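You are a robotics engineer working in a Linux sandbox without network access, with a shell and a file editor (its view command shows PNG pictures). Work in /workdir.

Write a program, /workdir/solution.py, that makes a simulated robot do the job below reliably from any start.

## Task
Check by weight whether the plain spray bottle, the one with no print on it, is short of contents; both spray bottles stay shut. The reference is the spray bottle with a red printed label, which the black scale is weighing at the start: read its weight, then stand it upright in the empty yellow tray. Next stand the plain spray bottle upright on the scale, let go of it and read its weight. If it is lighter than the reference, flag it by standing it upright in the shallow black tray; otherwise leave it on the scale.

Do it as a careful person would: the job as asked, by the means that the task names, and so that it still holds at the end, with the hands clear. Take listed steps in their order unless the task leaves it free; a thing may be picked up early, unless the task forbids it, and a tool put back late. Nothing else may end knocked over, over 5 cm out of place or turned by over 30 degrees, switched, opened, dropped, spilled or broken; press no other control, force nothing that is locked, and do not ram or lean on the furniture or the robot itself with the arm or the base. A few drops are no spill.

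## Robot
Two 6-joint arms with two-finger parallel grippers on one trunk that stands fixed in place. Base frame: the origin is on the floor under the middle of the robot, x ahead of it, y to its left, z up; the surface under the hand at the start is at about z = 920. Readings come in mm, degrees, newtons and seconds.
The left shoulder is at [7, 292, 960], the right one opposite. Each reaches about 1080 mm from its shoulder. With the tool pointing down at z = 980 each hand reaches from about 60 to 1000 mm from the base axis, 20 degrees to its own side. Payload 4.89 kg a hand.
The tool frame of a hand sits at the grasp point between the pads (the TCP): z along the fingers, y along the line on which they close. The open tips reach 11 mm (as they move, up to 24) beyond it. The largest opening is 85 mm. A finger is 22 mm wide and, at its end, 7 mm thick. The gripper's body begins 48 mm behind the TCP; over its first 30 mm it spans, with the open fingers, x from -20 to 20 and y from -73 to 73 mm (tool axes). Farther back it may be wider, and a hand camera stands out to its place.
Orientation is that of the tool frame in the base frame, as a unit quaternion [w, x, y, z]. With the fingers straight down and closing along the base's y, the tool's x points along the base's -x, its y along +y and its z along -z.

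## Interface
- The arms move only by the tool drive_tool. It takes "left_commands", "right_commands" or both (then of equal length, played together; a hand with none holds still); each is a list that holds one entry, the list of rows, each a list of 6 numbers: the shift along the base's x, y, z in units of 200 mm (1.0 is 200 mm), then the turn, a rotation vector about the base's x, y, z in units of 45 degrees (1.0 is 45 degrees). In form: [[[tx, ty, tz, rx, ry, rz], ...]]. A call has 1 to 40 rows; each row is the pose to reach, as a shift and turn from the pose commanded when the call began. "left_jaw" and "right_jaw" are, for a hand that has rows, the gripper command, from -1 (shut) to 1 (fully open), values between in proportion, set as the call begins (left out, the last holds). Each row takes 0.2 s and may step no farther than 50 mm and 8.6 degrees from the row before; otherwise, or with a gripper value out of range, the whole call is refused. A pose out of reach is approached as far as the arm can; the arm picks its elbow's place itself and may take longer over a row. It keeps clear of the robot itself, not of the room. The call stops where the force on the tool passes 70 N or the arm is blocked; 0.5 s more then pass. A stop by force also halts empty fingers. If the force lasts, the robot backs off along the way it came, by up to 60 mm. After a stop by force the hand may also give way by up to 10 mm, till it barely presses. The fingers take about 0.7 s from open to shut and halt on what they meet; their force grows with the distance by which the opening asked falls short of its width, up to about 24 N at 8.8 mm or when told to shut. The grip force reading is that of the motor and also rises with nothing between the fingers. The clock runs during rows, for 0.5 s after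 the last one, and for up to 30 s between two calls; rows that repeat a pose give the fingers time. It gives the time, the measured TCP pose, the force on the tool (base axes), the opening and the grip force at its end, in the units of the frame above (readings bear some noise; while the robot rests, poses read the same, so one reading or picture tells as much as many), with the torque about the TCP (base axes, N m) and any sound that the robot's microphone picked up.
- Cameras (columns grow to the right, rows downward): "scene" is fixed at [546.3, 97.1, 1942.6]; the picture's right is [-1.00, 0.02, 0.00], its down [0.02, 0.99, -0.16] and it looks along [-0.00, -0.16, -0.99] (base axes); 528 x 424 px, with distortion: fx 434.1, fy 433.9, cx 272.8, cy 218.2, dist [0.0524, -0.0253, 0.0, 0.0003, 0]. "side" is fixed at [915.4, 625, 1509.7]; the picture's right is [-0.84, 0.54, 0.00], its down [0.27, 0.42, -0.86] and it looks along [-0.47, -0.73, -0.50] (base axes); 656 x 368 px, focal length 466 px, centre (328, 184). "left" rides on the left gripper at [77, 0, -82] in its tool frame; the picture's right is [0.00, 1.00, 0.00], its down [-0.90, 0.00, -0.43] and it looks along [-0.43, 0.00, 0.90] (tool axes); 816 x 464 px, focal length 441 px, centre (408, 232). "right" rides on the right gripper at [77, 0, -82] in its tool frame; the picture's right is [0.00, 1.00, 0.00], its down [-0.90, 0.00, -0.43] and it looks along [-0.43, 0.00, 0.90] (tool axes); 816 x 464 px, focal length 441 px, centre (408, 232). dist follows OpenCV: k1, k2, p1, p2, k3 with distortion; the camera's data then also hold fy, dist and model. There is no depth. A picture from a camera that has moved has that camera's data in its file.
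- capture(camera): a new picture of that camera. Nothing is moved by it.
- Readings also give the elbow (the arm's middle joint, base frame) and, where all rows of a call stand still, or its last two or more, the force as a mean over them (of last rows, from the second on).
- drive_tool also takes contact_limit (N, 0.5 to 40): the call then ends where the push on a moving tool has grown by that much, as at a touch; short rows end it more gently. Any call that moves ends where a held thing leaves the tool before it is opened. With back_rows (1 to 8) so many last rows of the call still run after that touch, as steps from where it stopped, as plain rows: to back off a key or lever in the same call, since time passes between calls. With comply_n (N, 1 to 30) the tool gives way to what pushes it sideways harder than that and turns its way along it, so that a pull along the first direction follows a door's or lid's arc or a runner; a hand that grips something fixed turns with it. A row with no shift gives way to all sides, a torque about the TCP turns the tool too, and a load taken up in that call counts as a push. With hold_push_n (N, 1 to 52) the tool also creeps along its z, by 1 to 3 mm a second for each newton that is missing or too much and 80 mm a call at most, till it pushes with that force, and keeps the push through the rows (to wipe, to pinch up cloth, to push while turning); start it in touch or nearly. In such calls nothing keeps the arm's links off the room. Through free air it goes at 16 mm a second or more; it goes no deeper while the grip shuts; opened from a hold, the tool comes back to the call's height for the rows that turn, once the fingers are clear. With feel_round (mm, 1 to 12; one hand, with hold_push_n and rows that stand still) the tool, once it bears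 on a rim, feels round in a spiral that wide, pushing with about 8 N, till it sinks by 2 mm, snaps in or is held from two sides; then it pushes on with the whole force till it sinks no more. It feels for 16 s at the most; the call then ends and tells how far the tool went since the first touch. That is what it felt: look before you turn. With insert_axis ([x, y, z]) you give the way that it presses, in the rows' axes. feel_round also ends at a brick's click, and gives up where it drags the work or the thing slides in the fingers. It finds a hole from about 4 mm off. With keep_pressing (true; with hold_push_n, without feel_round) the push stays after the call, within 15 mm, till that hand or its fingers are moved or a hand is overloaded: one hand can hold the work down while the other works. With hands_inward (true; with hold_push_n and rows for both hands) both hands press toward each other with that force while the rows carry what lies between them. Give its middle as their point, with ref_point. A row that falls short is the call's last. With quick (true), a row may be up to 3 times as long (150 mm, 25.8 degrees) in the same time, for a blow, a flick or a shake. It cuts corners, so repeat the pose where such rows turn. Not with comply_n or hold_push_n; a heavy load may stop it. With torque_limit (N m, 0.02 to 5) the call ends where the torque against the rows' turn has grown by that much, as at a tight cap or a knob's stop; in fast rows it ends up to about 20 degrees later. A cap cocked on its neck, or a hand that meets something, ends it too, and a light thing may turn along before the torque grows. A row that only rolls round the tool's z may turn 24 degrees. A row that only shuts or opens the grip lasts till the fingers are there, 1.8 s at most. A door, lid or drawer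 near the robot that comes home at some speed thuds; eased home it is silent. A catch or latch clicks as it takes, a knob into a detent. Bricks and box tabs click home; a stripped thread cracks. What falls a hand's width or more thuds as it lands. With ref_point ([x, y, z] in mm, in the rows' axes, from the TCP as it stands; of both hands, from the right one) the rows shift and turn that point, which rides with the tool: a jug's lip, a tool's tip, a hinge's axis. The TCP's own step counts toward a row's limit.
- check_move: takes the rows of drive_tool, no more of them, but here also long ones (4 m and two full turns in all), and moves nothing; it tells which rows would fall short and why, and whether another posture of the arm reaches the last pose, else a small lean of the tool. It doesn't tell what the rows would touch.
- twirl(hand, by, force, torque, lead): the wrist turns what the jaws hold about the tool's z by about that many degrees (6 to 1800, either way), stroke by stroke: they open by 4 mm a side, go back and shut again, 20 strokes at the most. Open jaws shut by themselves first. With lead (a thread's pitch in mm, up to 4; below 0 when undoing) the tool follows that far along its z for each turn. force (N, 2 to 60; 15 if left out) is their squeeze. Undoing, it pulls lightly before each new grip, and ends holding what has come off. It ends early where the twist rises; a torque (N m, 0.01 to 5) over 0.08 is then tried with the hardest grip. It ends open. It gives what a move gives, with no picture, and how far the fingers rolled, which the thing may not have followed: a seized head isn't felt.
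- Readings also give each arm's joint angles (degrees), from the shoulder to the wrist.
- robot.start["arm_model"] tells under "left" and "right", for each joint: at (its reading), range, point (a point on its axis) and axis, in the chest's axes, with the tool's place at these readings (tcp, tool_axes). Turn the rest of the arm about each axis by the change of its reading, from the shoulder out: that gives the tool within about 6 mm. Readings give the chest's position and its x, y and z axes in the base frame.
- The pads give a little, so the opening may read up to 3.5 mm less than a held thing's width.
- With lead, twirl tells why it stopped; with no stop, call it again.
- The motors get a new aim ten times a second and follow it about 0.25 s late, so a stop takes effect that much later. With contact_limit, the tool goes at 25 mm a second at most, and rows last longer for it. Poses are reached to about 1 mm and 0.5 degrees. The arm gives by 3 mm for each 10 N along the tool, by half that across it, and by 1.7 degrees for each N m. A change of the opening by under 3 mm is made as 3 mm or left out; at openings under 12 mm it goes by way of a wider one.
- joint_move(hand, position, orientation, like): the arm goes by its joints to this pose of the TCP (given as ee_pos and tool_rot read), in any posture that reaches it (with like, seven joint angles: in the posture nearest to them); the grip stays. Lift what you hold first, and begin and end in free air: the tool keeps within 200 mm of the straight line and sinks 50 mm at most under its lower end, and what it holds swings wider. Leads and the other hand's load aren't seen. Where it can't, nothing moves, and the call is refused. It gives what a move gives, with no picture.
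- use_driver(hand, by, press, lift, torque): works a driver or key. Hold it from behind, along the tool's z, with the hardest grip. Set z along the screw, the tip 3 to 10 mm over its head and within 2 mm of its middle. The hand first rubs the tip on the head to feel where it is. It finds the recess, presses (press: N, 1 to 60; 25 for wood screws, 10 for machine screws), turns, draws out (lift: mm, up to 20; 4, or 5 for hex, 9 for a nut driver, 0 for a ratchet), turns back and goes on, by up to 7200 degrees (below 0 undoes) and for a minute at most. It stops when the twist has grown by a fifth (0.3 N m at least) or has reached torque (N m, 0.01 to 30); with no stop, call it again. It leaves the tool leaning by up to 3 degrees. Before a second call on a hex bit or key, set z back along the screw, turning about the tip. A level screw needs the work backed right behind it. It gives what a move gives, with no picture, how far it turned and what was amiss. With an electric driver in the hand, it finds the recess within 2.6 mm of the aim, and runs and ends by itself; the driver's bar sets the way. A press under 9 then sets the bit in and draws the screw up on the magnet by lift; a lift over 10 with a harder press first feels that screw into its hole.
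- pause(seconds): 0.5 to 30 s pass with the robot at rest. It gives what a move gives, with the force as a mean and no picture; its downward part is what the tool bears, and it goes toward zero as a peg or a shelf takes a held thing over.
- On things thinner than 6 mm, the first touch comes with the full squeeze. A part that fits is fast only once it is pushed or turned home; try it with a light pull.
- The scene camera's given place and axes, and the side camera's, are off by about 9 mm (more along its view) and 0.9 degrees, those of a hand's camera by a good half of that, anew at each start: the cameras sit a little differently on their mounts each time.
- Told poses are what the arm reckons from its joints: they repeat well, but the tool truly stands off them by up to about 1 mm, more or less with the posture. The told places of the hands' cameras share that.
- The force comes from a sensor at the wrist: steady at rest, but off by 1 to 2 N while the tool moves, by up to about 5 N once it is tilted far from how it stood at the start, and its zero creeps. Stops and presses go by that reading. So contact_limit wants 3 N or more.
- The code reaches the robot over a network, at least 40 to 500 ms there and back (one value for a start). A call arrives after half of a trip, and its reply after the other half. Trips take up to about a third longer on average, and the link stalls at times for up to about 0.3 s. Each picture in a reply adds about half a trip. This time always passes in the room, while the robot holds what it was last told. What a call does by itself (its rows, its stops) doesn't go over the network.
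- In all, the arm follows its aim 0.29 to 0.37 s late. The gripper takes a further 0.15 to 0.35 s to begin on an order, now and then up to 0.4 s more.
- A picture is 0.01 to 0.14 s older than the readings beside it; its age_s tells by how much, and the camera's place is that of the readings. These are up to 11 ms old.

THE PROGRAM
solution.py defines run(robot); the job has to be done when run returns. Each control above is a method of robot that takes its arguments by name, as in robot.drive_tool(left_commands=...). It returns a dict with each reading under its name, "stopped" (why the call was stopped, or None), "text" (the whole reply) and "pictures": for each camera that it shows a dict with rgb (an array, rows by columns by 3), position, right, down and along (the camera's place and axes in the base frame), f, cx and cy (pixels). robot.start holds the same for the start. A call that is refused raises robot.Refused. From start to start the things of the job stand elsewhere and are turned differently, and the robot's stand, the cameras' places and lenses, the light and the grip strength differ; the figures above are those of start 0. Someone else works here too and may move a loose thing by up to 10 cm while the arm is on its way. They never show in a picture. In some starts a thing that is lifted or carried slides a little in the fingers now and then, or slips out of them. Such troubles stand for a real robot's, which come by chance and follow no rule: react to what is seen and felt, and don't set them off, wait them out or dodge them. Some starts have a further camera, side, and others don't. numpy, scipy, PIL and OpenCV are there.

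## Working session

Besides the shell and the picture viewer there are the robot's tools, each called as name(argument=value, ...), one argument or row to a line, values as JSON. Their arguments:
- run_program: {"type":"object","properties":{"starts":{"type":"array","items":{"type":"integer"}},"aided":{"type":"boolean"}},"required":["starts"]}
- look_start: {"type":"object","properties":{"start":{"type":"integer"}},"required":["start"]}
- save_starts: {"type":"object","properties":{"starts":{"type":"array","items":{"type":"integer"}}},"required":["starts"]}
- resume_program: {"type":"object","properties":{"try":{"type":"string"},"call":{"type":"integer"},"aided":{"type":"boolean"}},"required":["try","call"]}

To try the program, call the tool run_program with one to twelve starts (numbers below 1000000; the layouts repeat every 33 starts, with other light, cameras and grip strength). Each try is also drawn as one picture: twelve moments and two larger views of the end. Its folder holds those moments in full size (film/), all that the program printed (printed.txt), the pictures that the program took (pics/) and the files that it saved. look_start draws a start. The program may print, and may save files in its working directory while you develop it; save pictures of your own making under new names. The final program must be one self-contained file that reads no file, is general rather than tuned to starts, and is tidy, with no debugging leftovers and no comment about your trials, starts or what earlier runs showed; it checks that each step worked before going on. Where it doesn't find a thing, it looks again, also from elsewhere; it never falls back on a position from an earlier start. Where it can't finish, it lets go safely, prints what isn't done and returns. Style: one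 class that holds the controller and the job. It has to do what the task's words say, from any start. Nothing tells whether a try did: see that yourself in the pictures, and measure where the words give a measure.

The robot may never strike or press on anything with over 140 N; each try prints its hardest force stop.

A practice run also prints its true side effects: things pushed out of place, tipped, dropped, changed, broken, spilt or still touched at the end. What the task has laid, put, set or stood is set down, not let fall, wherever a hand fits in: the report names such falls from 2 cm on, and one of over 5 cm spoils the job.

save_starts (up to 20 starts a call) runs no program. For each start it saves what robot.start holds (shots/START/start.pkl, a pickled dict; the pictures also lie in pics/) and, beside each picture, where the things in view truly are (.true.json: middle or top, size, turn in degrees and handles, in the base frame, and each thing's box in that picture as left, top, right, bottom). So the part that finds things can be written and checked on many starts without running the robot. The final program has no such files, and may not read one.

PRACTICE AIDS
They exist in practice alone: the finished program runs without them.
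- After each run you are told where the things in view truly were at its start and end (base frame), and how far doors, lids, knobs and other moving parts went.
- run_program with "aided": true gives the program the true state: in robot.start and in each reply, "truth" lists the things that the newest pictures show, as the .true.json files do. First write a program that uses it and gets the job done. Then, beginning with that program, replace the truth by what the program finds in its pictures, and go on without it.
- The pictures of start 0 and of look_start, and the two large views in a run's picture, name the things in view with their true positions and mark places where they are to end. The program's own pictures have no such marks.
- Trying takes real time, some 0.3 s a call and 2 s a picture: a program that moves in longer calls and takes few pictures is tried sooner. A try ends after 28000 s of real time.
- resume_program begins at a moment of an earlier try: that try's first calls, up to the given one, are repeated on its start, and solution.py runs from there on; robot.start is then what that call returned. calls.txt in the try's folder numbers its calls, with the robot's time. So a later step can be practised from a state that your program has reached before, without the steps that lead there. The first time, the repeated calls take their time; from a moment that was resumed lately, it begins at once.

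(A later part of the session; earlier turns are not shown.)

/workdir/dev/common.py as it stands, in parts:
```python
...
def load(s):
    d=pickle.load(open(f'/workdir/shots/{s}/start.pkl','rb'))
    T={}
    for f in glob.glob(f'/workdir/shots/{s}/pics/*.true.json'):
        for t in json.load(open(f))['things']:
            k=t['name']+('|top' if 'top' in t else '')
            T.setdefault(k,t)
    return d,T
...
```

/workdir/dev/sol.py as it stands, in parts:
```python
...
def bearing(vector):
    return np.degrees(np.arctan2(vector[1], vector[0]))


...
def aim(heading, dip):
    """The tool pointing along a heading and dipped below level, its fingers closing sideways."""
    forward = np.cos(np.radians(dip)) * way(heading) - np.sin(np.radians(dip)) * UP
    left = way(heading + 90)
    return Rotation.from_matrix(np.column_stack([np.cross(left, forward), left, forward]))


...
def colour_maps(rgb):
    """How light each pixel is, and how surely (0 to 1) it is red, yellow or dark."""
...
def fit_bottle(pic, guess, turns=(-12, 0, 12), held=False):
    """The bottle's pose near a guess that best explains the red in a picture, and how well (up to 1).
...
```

```bash
cd /workdir/dev && cat > slips.py <<'EOF'
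import sys, glob, json, numpy as np
from PIL import Image
import sol
from scipy.spatial.transform import Rotation
for run in sorted(glob.glob('../runs/%s_*'%sys.argv[1])):
    files=sorted(f for f in glob.glob(run+'/pics/*_right.png'))
    groups=[]; cur=[]
    for f in files:
        j=json.load(open(f[:-4]+'.json'))
        pic={k:np.array(j[k],float) for k in ('position','right','down','along')}; pic.update(f=j['f'],cx=j['cx'],cy=j['cy'])
        level=abs(pic['along'][2]+0.43)<0.06
        if not level:
            if cur: groups.append(cur); cur=[]
            continue
        h=sol.bearing(pic['right']*-1 if False else pic['along'])
        tool=sol.aim(h,0); tcp=pic['position']-tool.apply(sol.CAMERA)
        rgb=np.array(Image.open(f).convert('RGB')); pic.update(sol.colour_maps(rgb),tcp=tcp,tool=tool,opening=33)
        cur.append((f,pic,h))
    if cur: groups.append(cur)
    out=[]
    for g in groups:
        # pictures 0-2 are the approach, 3 follows the grip, the later ones at carrying height show the held bottle
        grip=g[3]; best=None
        for nz in (-97,97):
            p,q=sol.fit_bottle(grip[1],np.array([*grip[1]['tcp']-218*sol.UP,grip[2]+nz]),turns=(-24,-12,0,12,24),held=True)
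            if best is None or q>best[1]: best=(p,q)
        nz=best[0][3]-grip[2]; z0=grip[1]['tcp'][2]-218-best[0][2]; sl=[]
        last=max(i for i,x in enumerate(g) if x[1]['tcp'][2]>1180)
        for f,pic,h in g[4:last+2]:
            p,q=sol.fit_bottle(pic,np.array([*pic['tcp']-218*sol.UP,h+nz]),held=True); sl.append(pic['tcp'][2]-218-p[2]-z0)
        out.append('at %s slid %4.1f'%(grip[1]['tcp'][:2].round().astype(int),max(sl)))
    print(run[8:].ljust(15),' | '.join(out))
EOF
python slips.py 018
```

```text
Traceback (most recent call last):
  File "/workdir/dev/slips.py", line 23, in <module>
    grip=g[3]; best=None
         ~^^^
IndexError: list index out of range
```

View /workdir/runs/018_start728/film.png

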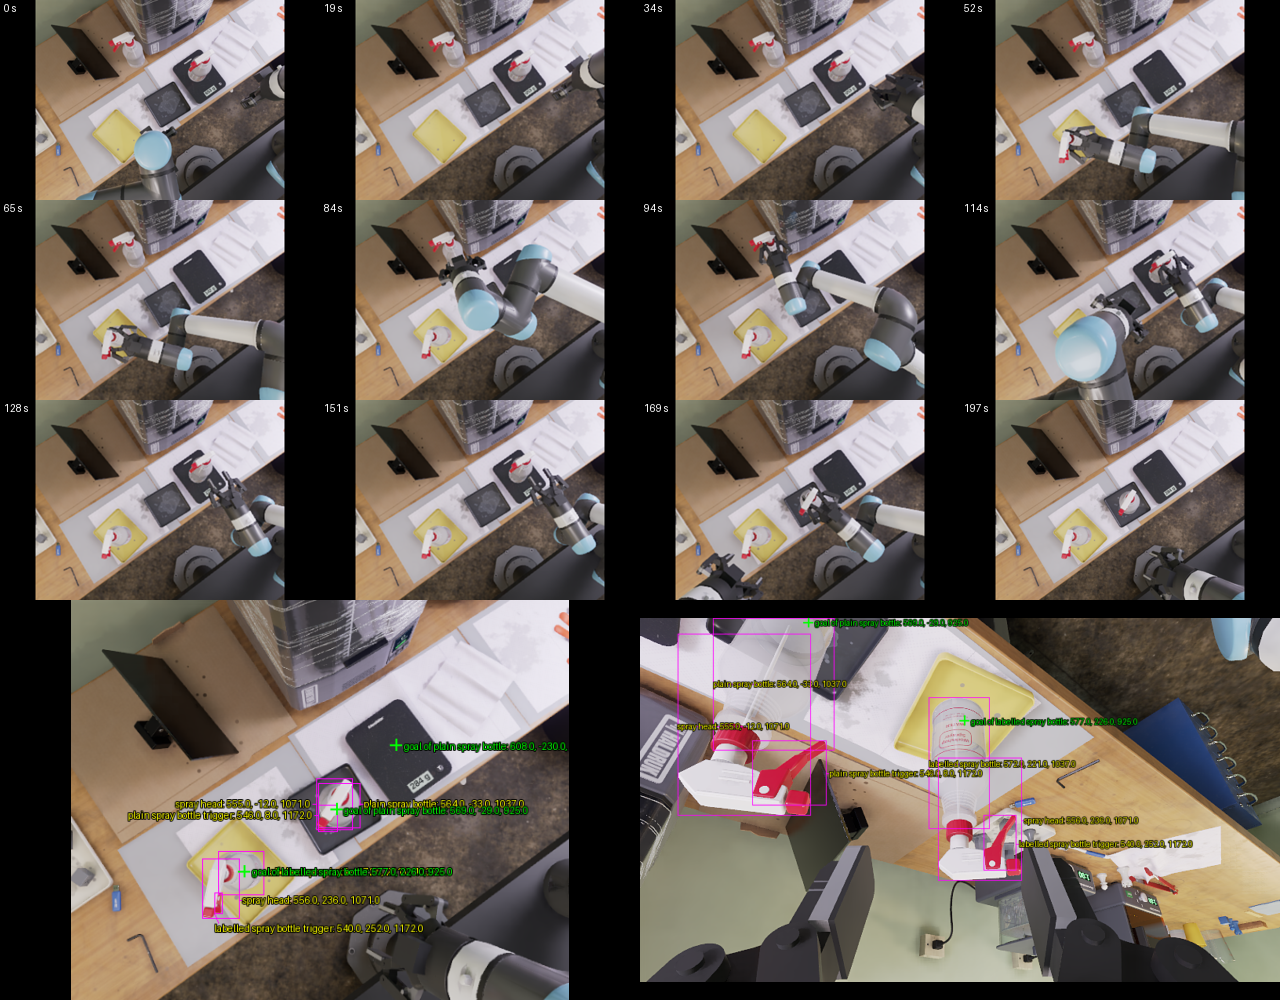

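```bash
cd /workdir/runs && for d in */; do r=$(cat $d/printed.txt $d/log.txt 2>/dev/null | grep -o 'weighs [0-9]*' | awk '{printf "%s ",$2}'); [ -n "$r" ] && echo -n "${d%/}: $r; "; done | fold -w 200; echo; cd ../dev; python - <<'EOF'
import glob,json
for f in sorted(glob.glob('../runs/018_start728/pics/*_right.json')):
    j=json.load(open(f)); print(f[-14:-11],[round(x) for x in j['position']],round(j['along'][2],2),end=' | ')
EOF
```

```text
011_start2: 653 388 ; 011_start21: 572 365 ; 011_start28: 624 352 ; 012_start3: 653 315 ; 012_start5: 511 238 ; 012_start6: 511 238 ; 012_start7: 646 373 ; 012_start8: 645 371 ; 012_start9: 653 380 ; 
013_start10: 650 376 ; 013_start11: 511 238 ; 013_start12: 650 377 ; 013_start13: 511 238 ; 013_start14: 641 368 ; 013_start18: 511 238 ; 013_start19: 648 375 ; 013_start20: 643 300 ; 013_start54: 572
 365 ; 014_start15: 511 ; 014_start22: 654 ; 014_start29: 653 ; 015_start15: 511 238 ; 015_start22: 654 382 ; 015_start29: 653 376 ; 016_start30: 653 780 ; 016_start31: 640 767 ; 017_start122: 628 356
 ; 017_start124: 652 380 ; 017_start125: 652 379 ; 017_start199: 636 238 ; 017_start264: 646 374 ; 017_start346: 511 238 ; 017_start433: 622 349 ; 017_start511: 511 238 ; 017_start621: 646 238 ; 018_s
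tart1001: 511 238 ; 018_start1035: 650 380 ; 018_start1069: 511 238 ; 018_start1103: 641 368 ; 018_start728: 653 379 ; 018_start762: 653 381 ; 018_start797: 511 238 ; 018_start831: 643 369 ; 018_start
865: 646 366 ; 018_start899: 645 372 ; 018_start933: 653 380 ; 018_start967: 650 376 ; 
000 [330, -243, 1354] -0.9 | 007 [253, -200, 1411] -0.9 | 008 [253, -200, 1411] -0.9 | 013 [441, -24, 1352] -0.57 | 017 [365, -234, 1211] -0.9 | 019 [365, -234, 1211] -0.9 | 023 [220, -192, 1351] -0.56 | 025 [345, -214, 1302] -0.42 | 029 [444, -214, 1095] 0.42 | 032 [489, -206, 1079] 0.43 | 034 [534, -213, 1079] 0.43 | 038 [530, -211, 1079] 0.43 | 040 [530, -211, 1116] 0.43 | 043 [505, 173, 1115] 0.43 | 049 [507, 177, 1068] 0.43 | 054 [507, 177, 1066] 0.43 | 056 [511, 172, 1066] 0.43 | 058 [478, 142, 1066] 0.43 | 061 [442, 114, 1066] 0.43 | 066 [274, -18, 1351] -0.57 | 068 [583, 26, 1303] -0.42 | 072 [673, 4, 1080] 0.43 | 075 [717, -8, 1064] 0.43 | 077 [757, -18, 1065] 0.43 | 080 [757, -18, 1064] 0.43 | 082 [756, -16, 1116] 0.43 | 086 [524, -226, 1116] 0.43 | 092 [524, -222, 1080] 0.43 | 097 [524, -222, 1078] 0.43 | 099 [524, -216, 1078] 0.43 | 102 [479, -212, 1078] 0.43 | 104 [434, -208, 1078] 0.43 | 109 [217, -191, 1351] -0.56 | 113 [366, -238, 1212] -0.9 | 115 [366, -238, 1211] -0.9 | 119 [214, -191, 1350] -0.56 | 121 [338, -218, 1304] -0.42 | 125 [438, -213, 1095] 0.43 | 127 [482, -204, 1079] 0.43 | 129 [527, -211, 1079] 0.43 | 133 [524, -209, 1079] 0.43 | 135 [525, -209, 1116] 0.43 | 137 [482, -52, 1116] 0.43 | 143 [485, -48, 1067] 0.43 | 148 [485, -48, 1066] 0.43 | 150 [486, -52, 1066] 0.43 | 152 [442, -62, 1066] 0.43 | 154 [398, -73, 1066] 0.43 | 159 [191, -117, 1351] -0.57 | 161 [270, -18, 1352] -0.57 | 
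```

```bash
cd /workdir/dev && sed -i "s/level=abs(pic\['along'\]\[2\]+0.43)<0.06/level=abs(pic['along'][2]-0.43)<0.06/" slips.py && python slips.py 018; echo; python slips.py 017 | head -9
```

```text
018_start1001   at [ 558 -225] slid  1.2 | at [784 -34] slid  0.2 | at [ 557 -224] slid -0.3
018_start1035   at [ 559 -225] slid -0.0 | at [784 -35] slid  0.6 | at [ 552 -226] slid  0.1
018_start1069   at [ 610 -274] slid 14.2 | at [836 -86] slid  0.0 | at [ 607 -273] slid  0.1
018_start1103   at [ 608 -272] slid  0.0 | at [833 -84] slid -0.0 | at [ 606 -274] slid -0.1
018_start728    at [ 610 -225] slid -0.4 | at [836 -37] slid -0.1 | at [ 604 -225] slid  0.2
018_start762    at [ 509 -225] slid  0.7 | at [735 -33] slid -0.1 | at [ 504 -222] slid  0.0
018_start797    at [ 560 -224] slid  0.2 | at [784 -35] slid -0.3 | at [ 555 -224] slid  1.3
018_start831    at [ 508 -277] slid  1.6 | at [733 -84] slid  0.4 | at [ 509 -271] slid  2.1
018_start865    at [ 513 -274] slid  1.0 | at [735 -85] slid  0.1 | at [ 502 -278] slid -0.2
018_start899    at [ 609 -225] slid 15.4 | at [835 -35] slid -0.2 | at [ 605 -223] slid 15.1
018_start933    at [ 557 -126] slid -0.1 | at [786  64] slid  0.1 | at [ 551 -125] slid  0.9
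018_start967    at [ 608 -225] slid  0.9 | at [836 -35] slid  1.1 | at [ 605 -225] slid  0.4

017_start122    at [ 557 -175] slid  0.5 | at [785  14] slid  0.2 | at [ 555 -174] slid -0.0
017_start124    at [ 608 -175] slid  0.5 | at [835  15] slid -0.2 | at [ 605 -173] slid  0.4
017_start125    at [ 609 -226] slid  1.5 | at [833 -34] slid  0.2 | at [ 606 -229] slid 15.5
017_start199    at [ 610 -174] slid  0.2 | at [834  18] slid 15.1 | at [ 613 -165] slid  1.4
017_start264    at [ 558 -274] slid  0.2 | at [785 -84] slid  0.1 | at [ 551 -275] slid  0.3
017_start346    at [ 607 -225] slid 13.4 | at [833 -34] slid 13.1 | at [ 614 -214] slid  0.5
017_start433    at [ 559 -123] slid  1.9 | at [783  67] slid  0.1 | at [ 553 -124] slid  0.3
017_start511    at [ 608 -226] slid  0.2 | at [835 -35] slid  0.0 | at [ 607 -225] slid  0.4
017_start621    at [ 458 -174] slid  0.6 | at [685  16] slid 14.1 | at [ 457 -163] slid  0.1
```

run_program(
  starts=[3315,6980,10644,14308,50972,87636,124300,259969,395633,564297,762331,963995],
)

```text
start 3315: the program ran to its end; ended at 217 s after 126 calls; force stops 0; side effects: none; picture: runs/019_start3315/film.png
truly, at the start (base frame, mm): labelled spray bottle middle [608.0, -326.0, 1049.0], turned -92.0 degrees; finished parts tray top [544.0, 181.0, 925.0], turned 131.0 degrees; plain spray bottle middle [833.0, -134.0, 1034.0], turned -98.0 degrees; bench scale pan top [608.0, -329.0, 939.0], turned -90.0 degrees; draining tray top [558.0, -121.0, 925.0], turned 89.0 degrees; spray head middle [609.0, -303.0, 1083.0], turned -92.0 degrees; labelled spray bottle trigger middle [609.0, -279.0, 1184.0], turned to -0.0 degrees (shut 0.0, open 20.0); bench scale tare button middle [503.0, -384.0, 941.0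], slid to -0.0 (shut 0.0, open 2.0); bench scale middle [590.0, -330.0, 930.0], turned -90.0 degrees; long paper towel middle [620.0, -381.0, 923.0], its own corners [[488.0, -143.0, 923.0], [468.0, -607.0, 923.0], [753.0, -617.0, 923.0], [773.0, -157.0, 923.0]], 100% lying open; silicone mat middle [616.0, -384.0, 921.0], its own corners [[471.0, -129.0, 921.0], [454.0, -627.0, 921.0], [761.0, -637.0, 921.0], [779.0, -141.0, 921.0]], 100% lying open; draining tray middle [558.0, -121.0, 932.0], turned 89.0 degrees; creased paper towel middle [624.0, -562.0, 928.0], its own corners [[519.0, -497.0, 923.0], [580.0, -680.0, 928.0], [730.0, -625.0, 923.0], [671.0, -448.0, 926.0]], 96% lying open; finished parts tray middle [544.0, 181.0, 933.0], turned 131.0 degrees; stained paper towel middle [601.0, 60.0, 923.0], its own corners [[473.0, 206.0, 922.0], [460.0, -74.0, 923.0], [730.0, -87.0, 923.0], [743.0, 193.0, 923.0]], 100% lying open; silicone mat middle [618.0, 103.0, 921.0], its own corners [[471.0, 343.0, 921.0], [454.0, -126.0, 921.0], [766.0, -137.0, 921.0], [782.0, 332.0, 921.0]], 100% lying open
truly, at the end (base frame, mm): labelled spray bottle middle [543.0, 177.0, 1037.0], turned -49.0 degrees; finished parts tray top [545.0, 180.0, 925.0], turned 131.0 degrees; plain spray bottle middle [555.0, -126.0, 1037.0], turned -78.0 degrees; bench scale pan top [608.0, -329.0, 939.0], turned -90.0 degrees; draining tray top [558.0, -122.0, 925.0], turned 89.0 degrees; plain spray bottle trigger middle [546.0, -83.0, 1172.0], turned to -0.0 degrees (shut 0.0, open 20.0); spray head middle [550.0, -104.0, 1071.0], turned -78.0 degrees; spray head middle [528.0, 194.0, 1071.0], turned -49.0 degrees; labelled spray bottle trigger middle [513.0, 211.0, 1172.0], turned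 to -0.0 degrees (shut 0.0, open 20.0)
truly, parts that move: labelled spray bottle trigger turns from 0 (shut) to 20 (open) degrees: -0 at the start, -0 to -0 on the way, -0 at the end; bench scale tare button slides from 0 (shut) to 2 (open) mm: -0 at the start, -0 to -0 on the way, -0 at the end; plain spray bottle trigger turns from 0 (shut) to 20 (open) degrees: -0 at the start, -0 to -0 on the way, -0 at the end; wrapped printer hood turns from 0 (shut) to 84 (open) degrees: -0 at the start, -0 to -0 on the way, -0 at the end; wrapped printer print key slides from 0 (shut) to 2 (open) mm: -0 at the start, -0 to -0 on the way, -0 at the end; wrapped printer arm key slides from 0 (shut) to 2 (open) mm: -0 at the start, -0 to -0 on the way, -0 at the end; wrapped printer confirm key slides from 0 (shut) to 2 (open) mm: -0 at the start, -0 to -0 on the way, -0 at the end
The labelled bottle weighs 511 g.
The plain bottle weighs 238 g.
The plain bottle is short of contents.

start 6980: the program ran to its end; ended at 175 s after 130 calls; force stops 0; side effects: none; picture: runs/019_start6980/film.png
truly, at the start (base frame, mm): labelled spray bottle middle [557.0, -174.0, 1049.0], turned -91.0 degrees; finished parts tray top [489.0, 326.0, 925.0], turned 42.0 degrees; plain spray bottle middle [783.0, 16.0, 1034.0], turned -98.0 degrees; bench scale pan top [558.0, -180.0, 939.0], turned -90.0 degrees; draining tray top [636.0, 64.0, 925.0], turned -94.0 degrees; spray head middle [557.0, -151.0, 1083.0], turned -91.0 degrees; labelled spray bottle trigger middle [558.0, -127.0, 1184.0], turned to -0.0 degrees (shut 0.0, open 20.0); bench scale tare button middle [454.0, -235.0, 941.0], slid to -0.0 (shut 0.0, open 2.0); bench scale middle [540.0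, -180.0, 930.0], turned -90.0 degrees; long paper towel middle [570.0, -231.0, 923.0], its own corners [[438.0, 7.0, 923.0], [418.0, -457.0, 923.0], [703.0, -468.0, 923.0], [723.0, -6.0, 922.0]], 100% lying open; silicone mat middle [566.0, -233.0, 921.0], its own corners [[421.0, 21.0, 921.0], [404.0, -477.0, 921.0], [711.0, -487.0, 921.0], [729.0, 9.0, 921.0]], 100% lying open; spray head middle [786.0, 38.0, 1068.0], turned -98.0 degrees; wrapped printer print key middle [723.0, -284.0, 993.0], slid to -0.0 (shut 0.0, open 2.0); wrapped printer arm key middle [726.0, -304.0, 993.0], slid to -0.0 (shut 0.0, open 2.0); plain spray bottle trigger middle [789.0, 60.0, 1169.0], turned to -0.0 degrees (shut 0.0, open 20.0); draining tray middle [636.0, 64.0, 932.0], turned -94.0 degrees
truly, at the end (base frame, mm): labelled spray bottle middle [487.0, 328.0, 1037.0], turned -27.0 degrees; finished parts tray top [491.0, 325.0, 925.0], turned 42.0 degrees; plain spray bottle middle [638.0, 68.0, 1037.0], turned -68.0 degrees; bench scale pan top [558.0, -179.0, 939.0], turned -90.0 degrees; draining tray top [637.0, 64.0, 925.0], turned -95.0 degrees; spray head middle [467.0, 338.0, 1071.0], turned -27.0 degrees; labelled spray bottle trigger middle [447.0, 348.0, 1172.0], turned to -0.0 degrees (shut 0.0, open 20.0); plain spray bottle trigger middle [622.0, 110.0, 1172.0], turned to -0.0 degrees (shut 0.0, open 20.0); spray head middle [630.0, 89.0, 1071.0], turned -68.0 degrees
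truly, parts that move: labelled spray bottle trigger turns from 0 (shut) to 20 (open) degrees: -0 at the start, -0 to -0 on the way, -0 at the end; bench scale tare button slides from 0 (shut) to 2 (open) mm: -0 at the start, -0 to -0 on the way, -0 at the end; wrapped printer print key slides from 0 (shut) to 2 (open) mm: -0 at the start, -0 to -0 on the way, -0 at the end; wrapped printer arm key slides from 0 (shut) to 2 (open) mm: -0 at the start, -0 to -0 on the way, -0 at the end; plain spray bottle trigger turns from 0 (shut) to 20 (open) degrees: -0 at the start, -0 to -0 on the way, -0 at the end; wrapped printer hood turns from 0 (shut) to 84 (open) degrees: -0 at the start, -0 to -0 on the way, -0 at the end; wrapped printer confirm key slides from 0 (shut) to 2 (open) mm: -0 at the start, -0 to -0 on the way, -0 at the end
The labelled bottle weighs 627 g.
The plain bottle weighs 354 g.
The plain bottle is short of contents.

start 10644: the program ran to its end; ended at 232 s after 130 calls; force stops 0; side effects: none; picture: runs/019_start10644/film.png
truly, at the start (base frame, mm): labelled spray bottle middle [558.0, -228.0, 1049.0], turned -90.0 degrees; finished parts tray top [572.0, 216.0, 925.0], turned 160.0 degrees; plain spray bottle middle [783.0, -34.0, 1034.0], turned -98.0 degrees; draining tray top [612.0, -11.0, 925.0], turned -8.0 degrees; spray head middle [558.0, -205.0, 1083.0], turned -90.0 degrees; labelled spray bottle trigger middle [558.0, -181.0, 1184.0], turned to -0.0 degrees (shut 0.0, open 20.0); bench scale tare button middle [454.0, -285.0, 941.0], slid to -0.0 (shut 0.0, open 2.0); bench scale middle [540.0, -230.0, 930.0], turned -90.0 degrees; long paper towel middle [570.0, -282.0, 923.0], its own corners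 [[438.0, -43.0, 923.0], [418.0, -508.0, 923.0], [703.0, -518.0, 923.0], [722.0, -56.0, 923.0]], 100% lying open; silicone mat middle [566.0, -284.0, 921.0], its own corners [[421.0, -29.0, 921.0], [404.0, -527.0, 921.0], [711.0, -537.0, 921.0], [728.0, -42.0, 921.0]], 100% lying open; stained paper towel middle [554.0, 162.0, 924.0], its own corners [[441.0, 312.0, 929.0], [412.0, 33.0, 923.0], [682.0, 20.0, 922.0], [692.0, 290.0, 923.0]], 100% lying open; finished parts tray middle [572.0, 216.0, 933.0], turned 160.0 degrees; wrapped printer print key middle [723.0, -334.0, 993.0], slid to -0.0 (shut 0.0, open 2.0); silicone mat middle [568.0, 203.0, 921.0], its own corners [[420.0, 443.0, 921.0], [404.0, -26.0, 921.0], [716.0, -37.0, 921.0], [732.0, 432.0, 921.0]], 100% lying open; wrapped printer arm key middle [726.0, -354.0, 993.0], slid to -0.0 (shut 0.0, open 2.0); wrapped printer confirm key middle [728.0, -375.0, 993.0], slid to -0.0 (shut 0.0, open 2.0)
truly, at the end (base frame, mm): labelled spray bottle middle [572.0, 215.0, 1037.0], turned -44.0 degrees; finished parts tray top [573.0, 215.0, 925.0], turned 160.0 degrees; plain spray bottle middle [613.0, -5.0, 1037.0], turned -69.0 degrees; bench scale pan top [558.0, -230.0, 939.0], turned -90.0 degrees; draining tray top [612.0, -10.0, 925.0], turned -8.0 degrees; plain spray bottle trigger middle [598.0, 37.0, 1172.0], turned to -0.0 degrees (shut 0.0, open 20.0); spray head middle [605.0, 16.0, 1071.0], turned -69.0 degrees; labelled spray bottle trigger middle [540.0, 246.0, 1172.0], turned to -0.0 degrees (shut 0.0, open 20.0); spray head middle [556.0, 231.0, 1071.0], turned -44.0 degrees
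truly, parts that move: labelled spray bottle trigger turns from 0 (shut) to 20 (open) degrees: -0 at the start, -0 to -0 on the way, -0 at the end; bench scale tare button slides from 0 (shut) to 2 (open) mm: -0 at the start, -0 to -0 on the way, -0 at the end; wrapped printer print key slides from 0 (shut) to 2 (open) mm: -0 at the start, -0 to -0 on the way, -0 at the end; wrapped printer arm key slides from 0 (shut) to 2 (open) mm: -0 at the start, -0 to -0 on the way, -0 at the end; wrapped printer confirm key slides from 0 (shut) to 2 (open) mm: -0 at the start, -0 to -0 on the way, -0 at the end; wrapped printer hood turns from 0 (shut) to 84 (open) degrees: -0 at the start, -0 to -0 on the way, -0 at the end; plain spray bottle trigger turns from 0 (shut) to 20 (open) degrees: -0 at the start, -0 to -0 on the way, -0 at the end
The labelled bottle weighs 511 g.
The plain bottle weighs 238 g.
The plain bottle is short of contents.

start 14308: the program ran to its end; ended at 174 s after 126 calls; force stops 0; side effects: none; picture: runs/019_start14308/film.png
truly, at the start (base frame, mm): labelled spray bottle middle [559.0, -174.0, 1049.0], turned -95.0 degrees; finished parts tray top [529.0, 305.0, 925.0], turned 30.0 degrees; plain spray bottle middle [783.0, 16.0, 1034.0], turned -98.0 degrees; bench scale pan top [558.0, -180.0, 939.0], turned -90.0 degrees; draining tray top [633.0, 21.0, 925.0], turned 93.0 degrees; spray head middle [561.0, -151.0, 1083.0], turned -95.0 degrees; labelled spray bottle trigger middle [563.0, -127.0, 1184.0], turned to -0.0 degrees (shut 0.0, open 20.0); bench scale tare button middle [454.0, -234.0, 941.0], slid to -0.0 (shut 0.0, open 2.0); wrapped printer print key middle [723.0, -284.0, 993.0], slid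 to -0.0 (shut 0.0, open 2.0); wrapped printer arm key middle [726.0, -305.0, 993.0], slid to -0.0 (shut 0.0, open 2.0); long paper towel middle [570.0, -231.0, 923.0], its own corners [[438.0, 6.0, 923.0], [418.0, -457.0, 923.0], [703.0, -468.0, 923.0], [722.0, -6.0, 922.0]], 100% lying open; silicone mat middle [566.0, -234.0, 921.0], its own corners [[421.0, 21.0, 921.0], [403.0, -476.0, 921.0], [711.0, -487.0, 921.0], [729.0, 9.0, 921.0]], 100% lying open; bench scale middle [540.0, -180.0, 930.0], turned -90.0 degrees; wrapped printer confirm key middle [728.0, -325.0, 993.0], slid to -0.0 (shut 0.0, open 2.0); creased paper towel middle [576.0, -411.0, 928.0], its own corners [[470.0, -346.0, 923.0], [531.0, -529.0, 929.0], [681.0, -475.0, 923.0], [621.0, -295.0, 932.0]], 96% lying open; wrapped printer power switch middle [796.0, -368.0, 1031.0], turned to 12.0 degrees (shut -12.0, open 12.0)
truly, at the end (base frame, mm): labelled spray bottle middle [530.0, 311.0, 1037.0], turned -29.0 degrees; finished parts tray top [529.0, 305.0, 925.0], turned 30.0 degrees; plain spray bottle middle [629.0, 23.0, 1037.0], turned -69.0 degrees; bench scale pan top [558.0, -180.0, 939.0], turned -90.0 degrees; draining tray top [633.0, 21.0, 925.0], turned 93.0 degrees; plain spray bottle trigger middle [613.0, 65.0, 1172.0], turned to -0.0 degrees (shut 0.0, open 20.0); spray head middle [620.0, 44.0, 1071.0], turned -69.0 degrees; labelled spray bottle trigger middle [490.0, 333.0, 1172.0], turned to -0.0 degrees (shut 0.0, open 20.0); spray head middle [510.0, 322.0, 1071.0], turned -29.0 degrees
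truly, parts that move: labelled spray bottle trigger turns from 0 (shut) to 20 (open) degrees: -0 at the start, -0 to -0 on the way, -0 at the end; bench scale tare button slides from 0 (shut) to 2 (open) mm: -0 at the start, -0 to -0 on the way, -0 at the end; wrapped printer print key slides from 0 (shut) to 2 (open) mm: -0 at the start, -0 to -0 on the way, -0 at the end; wrapped printer arm key slides from 0 (shut) to 2 (open) mm: -0 at the start, -0 to -0 on the way, -0 at the end; wrapped printer confirm key slides from 0 (shut) to 2 (open) mm: -0 at the start, -0 to -0 on the way, -0 at the end; wrapped printer power switch turns from -12 (shut) to 12 (open) degrees: 12 at the start, 12 to 12 on the way, 12 at the end; wrapped printer hood turns from 0 (shut) to 84 (open) degrees: -0 at the start, -0 to -0 on the way, -0 at the end; plain spray bottle trigger turns from 0 (shut) to 20 (open) degrees: -0 at the start, -0 to -0 on the way, -0 at the end
The labelled bottle weighs 648 g.
The plain bottle weighs 375 g.
The plain bottle is short of contents.

start 50972: the program ran to its end; ended at 196 s after 127 calls; force stops 0; side effects: none; picture: runs/019_start50972/film.png
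truly, at the start (base frame, mm): labelled spray bottle middle [607.0, -176.0, 1049.0], turned -91.0 degrees; finished parts tray top [525.0, 291.0, 925.0], turned -10.0 degrees; plain spray bottle middle [833.0, 16.0, 1034.0], turned -98.0 degrees; draining tray top [614.0, 35.0, 925.0], turned 140.0 degrees; spray head middle [607.0, -153.0, 1083.0], turned -91.0 degrees; labelled spray bottle trigger middle [608.0, -129.0, 1184.0], turned to -0.0 degrees (shut 0.0, open 20.0); finished parts tray middle [525.0, 291.0, 933.0], turned -10.0 degrees; bench scale tare button middle [504.0, -234.0, 941.0], slid to -0.0 (shut 0.0, open 2.0); stained paper towel middle [598.0, 217.0, 923.0], its own corners [[468.0, 360.0, 922.0], [460.0, 80.0, 923.0], [730.0, 74.0, 923.0], [735.0, 354.0, 923.0]], 100% lying open; silicone mat middle [618.0, 253.0, 921.0], its own corners [[470.0, 493.0, 921.0], [454.0, 24.0, 921.0], [766.0, 13.0, 921.0], [782.0, 482.0, 921.0]], 100% lying open; bench scale middle [590.0, -180.0, 930.0], turned -90.0 degrees; long paper towel middle [620.0, -231.0, 923.0], its own corners [[488.0, 6.0, 923.0], [468.0, -457.0, 923.0], [753.0, -468.0, 923.0], [773.0, -7.0, 923.0]], 100% lying open; silicone mat middle [616.0, -234.0, 921.0], its own corners [[471.0, 21.0, 921.0], [454.0, -477.0, 921.0], [761.0, -488.0, 921.0], [779.0, 9.0, 921.0]], 100% lying open; draining tray middle [614.0, 35.0, 932.0], turned 140.0 degrees; plain spray bottle trigger middle [839.0, 60.0, 1169.0], turned to -0.0 degrees (shut 0.0, open 20.0); spray head middle [836.0, 38.0, 1068.0], turned -98.0 degrees
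truly, at the end (base frame, mm): labelled spray bottle middle [527.0, 287.0, 1037.0], turned -30.0 degrees; finished parts tray top [526.0, 290.0, 925.0], turned -10.0 degrees; plain spray bottle middle [613.0, 33.0, 1037.0], turned -66.0 degrees; bench scale pan top [608.0, -180.0, 939.0], turned -90.0 degrees; draining tray top [614.0, 35.0, 925.0], turned 140.0 degrees; plain spray bottle trigger middle [596.0, 74.0, 1172.0], turned to -0.0 degrees (shut 0.0, open 20.0); spray head middle [604.0, 53.0, 1071.0], turned -66.0 degrees; labelled spray bottle trigger middle [488.0, 309.0, 1172.0], turned to -0.0 degrees (shut 0.0, open 20.0); spray head middle [507.0, 298.0, 1071.0], turned -30.0 degrees
truly, parts that move: labelled spray bottle trigger turns from 0 (shut) to 20 (open) degrees: -0 at the start, -0 to -0 on the way, -0 at the end; bench scale tare button slides from 0 (shut) to 2 (open) mm: -0 at the start, -0 to -0 on the way, -0 at the end; plain spray bottle trigger turns from 0 (shut) to 20 (open) degrees: -0 at the start, -0 to -0 on the way, -0 at the end; wrapped printer print key slides from 0 (shut) to 2 (open) mm: -0 at the start, -0 to -0 on the way, -0 at the end; wrapped printer hood turns from 0 (shut) to 84 (open) degrees: -0 at the start, -0 to -0 on the way, -0 at the end; wrapped printer arm key slides from 0 (shut) to 2 (open) mm: -0 at the start, -0 to -0 on the way, -0 at the end; wrapped printer confirm key slides from 0 (shut) to 2 (open) mm: -0 at the start, -0 to -0 on the way, -0 at the end
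The labelled bottle weighs 643 g.
The plain bottle weighs 370 g.
The plain bottle is short of contents.

start 87636: the program ran to its end; ended at 192 s after 129 calls; force stops 0; side effects: none; picture: runs/019_start87636/film.png
truly, at the start (base frame, mm): labelled spray bottle middle [559.0, -124.0, 1049.0], turned -90.0 degrees; finished parts tray top [510.0, 384.0, 925.0], turned 180.0 degrees; plain spray bottle middle [783.0, 66.0, 1034.0], turned -98.0 degrees; bench scale pan top [558.0, -129.0, 939.0], turned -90.0 degrees; draining tray top [529.0, 88.0, 925.0], turned 84.0 degrees; labelled spray bottle trigger middle [558.0, -77.0, 1184.0], turned to -0.0 degrees (shut 0.0, open 20.0); spray head middle [558.0, -101.0, 1083.0], turned -90.0 degrees; bench scale tare button middle [454.0, -183.0, 941.0], slid to -0.0 (shut 0.0, open 2.0); bench scale middle [540.0, -129.0, 930.0], turned -90.0 degrees; long paper towel middle [570.0, -181.0, 924.0], its own corners [[438.0, 53.0, 923.0], [418.0, -406.0, 923.0], [702.0, -417.0, 923.0], [722.0, 44.0, 923.0]], 100% lying open; silicone mat middle [566.0, -184.0, 921.0], its own corners [[421.0, 70.0, 921.0], [403.0, -426.0, 921.0], [711.0, -437.0, 921.0], [728.0, 59.0, 921.0]], 100% lying open; draining tray middle [529.0, 88.0, 932.0], turned 84.0 degrees; stained paper towel middle [552.0, 260.0, 923.0], its own corners [[425.0, 407.0, 922.0], [410.0, 127.0, 923.0], [679.0, 113.0, 923.0], [694.0, 393.0, 923.0]], 100% lying open; finished parts tray middle [510.0, 384.0, 933.0], turned 180.0 degrees; silicone mat middle [568.0, 303.0, 921.0], its own corners [[420.0, 543.0, 921.0], [404.0, 74.0, 921.0], [716.0, 63.0, 921.0], [732.0, 532.0, 921.0]], 100% lying open; plain spray bottle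 trigger middle [789.0, 110.0, 1169.0], turned to -0.0 degrees (shut 0.0, open 20.0)
truly, at the end (base frame, mm): labelled spray bottle middle [509.0, 380.0, 1037.0], turned -21.0 degrees; finished parts tray top [512.0, 384.0, 925.0], turned 180.0 degrees; plain spray bottle middle [528.0, 90.0, 1037.0], turned -59.0 degrees; bench scale pan top [558.0, -129.0, 939.0], turned -90.0 degrees; draining tray top [529.0, 87.0, 925.0], turned 83.0 degrees; plain spray bottle trigger middle [505.0, 128.0, 1172.0], turned to -0.0 degrees (shut 0.0, open 20.0); spray head middle [516.0, 109.0, 1071.0], turned -59.0 degrees; labelled spray bottle trigger middle [467.0, 396.0, 1172.0], turned to -0.0 degrees (shut 0.0, open 20.0); spray head middle [488.0, 388.0, 1071.0], turned -21.0 degrees; draining tray middle [529.0, 87.0, 932.0], turned 83.0 degrees
truly, parts that move: labelled spray bottle trigger turns from 0 (shut) to 20 (open) degrees: -0 at the start, -0 to -0 on the way, -0 at the end; bench scale tare button slides from 0 (shut) to 2 (open) mm: -0 at the start, -0 to -0 on the way, -0 at the end; plain spray bottle trigger turns from 0 (shut) to 20 (open) degrees: -0 at the start, -0 to -0 on the way, -0 at the end; wrapped printer hood turns from 0 (shut) to 84 (open) degrees: -0 at the start, -0 to -0 on the way, -0 at the end; wrapped printer print key slides from 0 (shut) to 2 (open) mm: -0 at the start, -0 to -0 on the way, -0 at the end; wrapped printer arm key slides from 0 (shut) to 2 (open) mm: -0 at the start, -0 to -0 on the way, -0 at the end; wrapped printer confirm key slides from 0 (shut) to 2 (open) mm: -0 at the start, -0 to -0 on the way, -0 at the end
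The labelled bottle weighs 572 g.
The plain bottle weighs 365 g.
The plain bottle is short of contents.

start 124300: the program ran to its end; ended at 193 s after 128 calls; force stops 0; side effects: none; picture: runs/019_start124300/film.png
truly, at the start (base frame, mm): labelled spray bottle middle [559.0, -174.0, 1049.0], turned -93.0 degrees; finished parts tray top [598.0, 242.0, 925.0], turned -153.0 degrees; plain spray bottle middle [783.0, 16.0, 1034.0], turned -98.0 degrees; draining tray top [519.0, 19.0, 925.0], turned -94.0 degrees; spray head middle [560.0, -151.0, 1083.0], turned -93.0 degrees; labelled spray bottle trigger middle [561.0, -127.0, 1184.0], turned to -0.0 degrees (shut 0.0, open 20.0); bench scale tare button middle [453.0, -234.0, 941.0], slid to -0.0 (shut 0.0, open 2.0); bench scale middle [540.0, -180.0, 930.0], turned -90.0 degrees; long paper towel middle [570.0, -231.0, 923.0], its own corners [[438.0, 6.0, 922.0], [418.0, -457.0, 923.0], [703.0, -467.0, 923.0], [722.0, -6.0, 923.0]], 100% lying open; silicone mat middle [566.0, -234.0, 921.0], its own corners [[421.0, 21.0, 921.0], [403.0, -477.0, 921.0], [711.0, -487.0, 921.0], [729.0, 9.0, 921.0]], 100% lying open; wrapped printer print key middle [723.0, -284.0, 993.0], slid to -0.0 (shut 0.0, open 2.0); wrapped printer arm key middle [726.0, -305.0, 993.0], slid to -0.0 (shut 0.0, open 2.0); wrapped printer confirm key middle [728.0, -325.0, 993.0], slid to -0.0 (shut 0.0, open 2.0); wrapped printer hood middle [841.0, -202.0, 1316.0], turned to -0.0 degrees (shut 0.0, open 84.0); creased paper towel middle [575.0, -412.0, 928.0], its own corners [[470.0, -348.0, 923.0], [530.0, -530.0, 929.0], [680.0, -474.0, 923.0], [622.0, -299.0, 931.0]], 95% lying open; spray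 head middle [786.0, 38.0, 1068.0], turned -98.0 degrees
truly, at the end (base frame, mm): labelled spray bottle middle [600.0, 242.0, 1037.0], turned -43.0 degrees; finished parts tray top [600.0, 240.0, 925.0], turned -153.0 degrees; plain spray bottle middle [518.0, 17.0, 1037.0], turned -63.0 degrees; bench scale pan top [558.0, -179.0, 939.0], turned -90.0 degrees; draining tray top [520.0, 19.0, 925.0], turned -94.0 degrees; plain spray bottle trigger middle [498.0, 57.0, 1172.0], turned to -0.0 degrees (shut 0.0, open 20.0); spray head middle [508.0, 38.0, 1071.0], turned -63.0 degrees; spray head middle [583.0, 257.0, 1071.0], turned -43.0 degrees; labelled spray bottle trigger middle [567.0, 272.0, 1172.0], turned to -0.0 degrees (shut 0.0, open 20.0); draining tray middle [520.0, 19.0, 932.0], turned -94.0 degrees
truly, parts that move: labelled spray bottle trigger turns from 0 (shut) to 20 (open) degrees: -0 at the start, -0 to -0 on the way, -0 at the end; bench scale tare button slides from 0 (shut) to 2 (open) mm: -0 at the start, -0 to -0 on the way, -0 at the end; wrapped printer print key slides from 0 (shut) to 2 (open) mm: -0 at the start, -0 to -0 on the way, -0 at the end; wrapped printer arm key slides from 0 (shut) to 2 (open) mm: -0 at the start, -0 to -0 on the way, -0 at the end; wrapped printer confirm key slides from 0 (shut) to 2 (open) mm: -0 at the start, -0 to -0 on the way, -0 at the end; wrapped printer hood turns from 0 (shut) to 84 (open) degrees: -0 at the start, -0 to -0 on the way, -0 at the end; plain spray bottle trigger turns from 0 (shut) to 20 (open) degrees: -0 at the start, -0 to -0 on the way, -0 at the end
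The labelled bottle weighs 654 g.
The plain bottle weighs 381 g.
The plain bottle is short of contents.

start 259969: the program ran to its end; ended at 203 s after 133 calls; force stops 0; side effects: none; picture: runs/019_start259969/film.png
truly, at the start (base frame, mm): labelled spray bottle middle [458.0, -276.0, 1049.0], turned -91.0 degrees; finished parts tray top [409.0, 247.0, 925.0], turned -83.0 degrees; plain spray bottle middle [683.0, -84.0, 1034.0], turned -98.0 degrees; bench scale pan top [458.0, -280.0, 939.0], turned -90.0 degrees; draining tray top [423.0, -39.0, 925.0], turned -159.0 degrees; spray head middle [458.0, -253.0, 1083.0], turned -91.0 degrees; labelled spray bottle trigger middle [458.0, -229.0, 1184.0], turned to -0.0 degrees (shut 0.0, open 20.0); wrapped printer hood middle [741.0, -302.0, 1316.0], turned to -0.0 degrees (shut 0.0, open 84.0); spray head middle [686.0, -62.0, 1068.0], turned -98.0 degrees; wrapped printer print key middle [623.0, -384.0, 993.0], slid to -0.0 (shut 0.0, open 2.0); wrapped printer arm key middle [626.0, -404.0, 993.0], slid to -0.0 (shut 0.0, open 2.0); wrapped printer confirm key middle [628.0, -425.0, 993.0], slid to -0.0 (shut 0.0, open 2.0); plain spray bottle trigger middle [689.0, -40.0, 1169.0], turned to -0.0 degrees (shut 0.0, open 20.0); bench scale middle [440.0, -280.0, 930.0], turned -90.0 degrees; long paper towel middle [470.0, -331.0, 923.0], its own corners [[338.0, -94.0, 923.0], [319.0, -557.0, 923.0], [604.0, -568.0, 923.0], [622.0, -106.0, 923.0]], 100% lying open; silicone mat middle [466.0, -334.0, 921.0], its own corners [[321.0, -79.0, 921.0], [304.0, -577.0, 921.0], [611.0, -588.0, 921.0], [629.0, -90.0, 921.0]], 100% lying open
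truly, at the end (base frame, mm): labelled spray bottle middle [403.0, 247.0, 1037.0], turned -30.0 degrees; finished parts tray top [411.0, 249.0, 925.0], turned -83.0 degrees; plain spray bottle middle [416.0, -42.0, 1037.0], turned -61.0 degrees; bench scale pan top [458.0, -280.0, 939.0], turned -90.0 degrees; draining tray top [423.0, -39.0, 925.0], turned -159.0 degrees; plain spray bottle trigger middle [395.0, -4.0, 1172.0], turned to -0.0 degrees (shut 0.0, open 20.0); spray head middle [405.0, -23.0, 1071.0], turned -61.0 degrees; labelled spray bottle trigger middle [364.0, 270.0, 1172.0], turned to -0.0 degrees (shut 0.0, open 20.0); spray head middle [383.0, 258.0, 1071.0], turned -30.0 degrees; draining tray middle [423.0, -39.0, 932.0], turned -159.0 degrees
truly, parts that move: labelled spray bottle trigger turns from 0 (shut) to 20 (open) degrees: -0 at the start, -0 to -0 on the way, -0 at the end; wrapped printer hood turns from 0 (shut) to 84 (open) degrees: -0 at the start, -0 to -0 on the way, -0 at the end; wrapped printer print key slides from 0 (shut) to 2 (open) mm: -0 at the start, -0 to -0 on the way, -0 at the end; wrapped printer arm key slides from 0 (shut) to 2 (open) mm: -0 at the start, -0 to -0 on the way, -0 at the end; wrapped printer confirm key slides from 0 (shut) to 2 (open) mm: -0 at the start, -0 to -0 on the way, -0 at the end; plain spray bottle trigger turns from 0 (shut) to 20 (open) degrees: -0 at the start, -0 to -0 on the way, -0 at the end; bench scale tare button slides from 0 (shut) to 2 (open) mm: -0 at the start, -0 to -0 on the way, -0 at the end
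The labelled bottle weighs 624 g.
The plain bottle weighs 351 g.
The plain bottle is short of contents.

start 395633: the program ran to its end; ended at 189 s after 131 calls; force stops 0; side effects: none; picture: runs/019_start395633/film.png
truly, at the start (base frame, mm): labelled spray bottle middle [456.0, -175.0, 1049.0], turned -92.0 degrees; finished parts tray top [421.0, 299.0, 925.0], turned -83.0 degrees; plain spray bottle middle [683.0, 16.0, 1034.0], turned -98.0 degrees; bench scale pan top [458.0, -179.0, 939.0], turned -90.0 degrees; draining tray top [418.0, 16.0, 925.0], turned -94.0 degrees; spray head middle [457.0, -152.0, 1083.0], turned -92.0 degrees; labelled spray bottle trigger middle [458.0, -128.0, 1184.0], turned to -0.0 degrees (shut 0.0, open 20.0); wrapped printer hood middle [741.0, -202.0, 1316.0], turned to -0.0 degrees (shut 0.0, open 84.0); wrapped printer print key middle [623.0, -284.0, 993.0], slid to -0.0 (shut 0.0, open 2.0); wrapped printer arm key middle [626.0, -304.0, 993.0], slid to -0.0 (shut 0.0, open 2.0); wrapped printer confirm key middle [628.0, -325.0, 993.0], slid to -0.0 (shut 0.0, open 2.0); long paper towel middle [470.0, -231.0, 923.0], its own corners [[338.0, 7.0, 923.0], [318.0, -457.0, 923.0], [603.0, -468.0, 923.0], [622.0, -6.0, 923.0]], 100% lying open; silicone mat middle [466.0, -234.0, 921.0], its own corners [[321.0, 21.0, 921.0], [304.0, -477.0, 921.0], [611.0, -487.0, 921.0], [629.0, 9.0, 921.0]], 100% lying open; bench scale middle [440.0, -179.0, 930.0], turned -90.0 degrees; creased paper towel middle [474.0, -412.0, 928.0], its own corners [[369.0, -347.0, 923.0], [429.0, -530.0, 929.0], [579.0, -476.0, 923.0], [520.0, -297.0, 929.0]], 97% lying open; bench scale tare button middle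 [354.0, -234.0, 941.0], slid to -0.0 (shut 0.0, open 2.0)
truly, at the end (base frame, mm): labelled spray bottle middle [422.0, 305.0, 1037.0], turned -29.0 degrees; finished parts tray top [423.0, 299.0, 925.0], turned -83.0 degrees; plain spray bottle middle [416.0, 17.0, 1037.0], turned -56.0 degrees; bench scale pan top [458.0, -179.0, 939.0], turned -90.0 degrees; draining tray top [418.0, 15.0, 925.0], turned -94.0 degrees; plain spray bottle trigger middle [391.0, 54.0, 1172.0], turned to -0.0 degrees (shut 0.0, open 20.0); spray head middle [403.0, 36.0, 1071.0], turned -56.0 degrees; spray head middle [402.0, 315.0, 1071.0], turned -29.0 degrees; labelled spray bottle trigger middle [383.0, 326.0, 1172.0], turned to -0.0 degrees (shut 0.0, open 20.0); draining tray middle [418.0, 15.0, 932.0], turned -94.0 degrees
truly, parts that move: labelled spray bottle trigger turns from 0 (shut) to 20 (open) degrees: -0 at the start, -0 to -0 on the way, -0 at the end; wrapped printer hood turns from 0 (shut) to 84 (open) degrees: -0 at the start, -0 to -0 on the way, -0 at the end; wrapped printer print key slides from 0 (shut) to 2 (open) mm: -0 at the start, -0 to -0 on the way, -0 at the end; wrapped printer arm key slides from 0 (shut) to 2 (open) mm: -0 at the start, -0 to -0 on the way, -0 at the end; wrapped printer confirm key slides from 0 (shut) to 2 (open) mm: -0 at the start, -0 to -0 on the way, -0 at the end; bench scale tare button slides from 0 (shut) to 2 (open) mm: -0 at the start, -0 to -0 on the way, -0 at the end; plain spray bottle trigger turns from 0 (shut) to 20 (open) degrees: -0 at the start, -0 to -0 on the way, -0 at the end
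The labelled bottle weighs 653 g.
The plain bottle weighs 380 g.
The plain bottle is short of contents.

start 564297: the program ran to its end; ended at 197 s after 127 calls; force stops 0; side effects: none; picture: runs/019_start564297/film.png
truly, at the start (base frame, mm): labelled spray bottle middle [508.0, -226.0, 1049.0], turned -90.0 degrees; finished parts tray top [466.0, 229.0, 925.0], turned 122.0 degrees; plain spray bottle middle [733.0, -34.0, 1034.0], turned -98.0 degrees; draining tray top [515.0, -33.0, 925.0], turned 16.0 degrees; spray head middle [508.0, -203.0, 1083.0], turned -90.0 degrees; labelled spray bottle trigger middle [508.0, -179.0, 1184.0], turned to -0.0 degrees (shut 0.0, open 20.0); silicone mat middle [518.0, 203.0, 921.0], its own corners [[370.0, 443.0, 921.0], [355.0, -26.0, 921.0], [666.0, -37.0, 921.0], [682.0, 432.0, 921.0]], 100% lying open; stained paper towel middle [502.0, 159.0, 923.0], its own corners [[374.0, 306.0, 923.0], [361.0, 26.0, 923.0], [630.0, 13.0, 923.0], [644.0, 292.0, 923.0]], 100% lying open; finished parts tray middle [466.0, 229.0, 933.0], turned 122.0 degrees; plain spray bottle trigger middle [739.0, 10.0, 1169.0], turned to -0.0 degrees (shut 0.0, open 20.0); wrapped printer print key middle [673.0, -334.0, 993.0], slid to -0.0 (shut 0.0, open 2.0); wrapped printer hood middle [791.0, -252.0, 1316.0], turned to -0.0 degrees (shut 0.0, open 84.0); spray head middle [736.0, -12.0, 1068.0], turned -98.0 degrees; wrapped printer arm key middle [676.0, -354.0, 993.0], slid to -0.0 (shut 0.0, open 2.0); bench scale middle [490.0, -230.0, 930.0], turned -90.0 degrees; wrapped printer confirm key middle [678.0, -375.0, 993.0], slid to -0.0 (shut 0.0, open 2.0)
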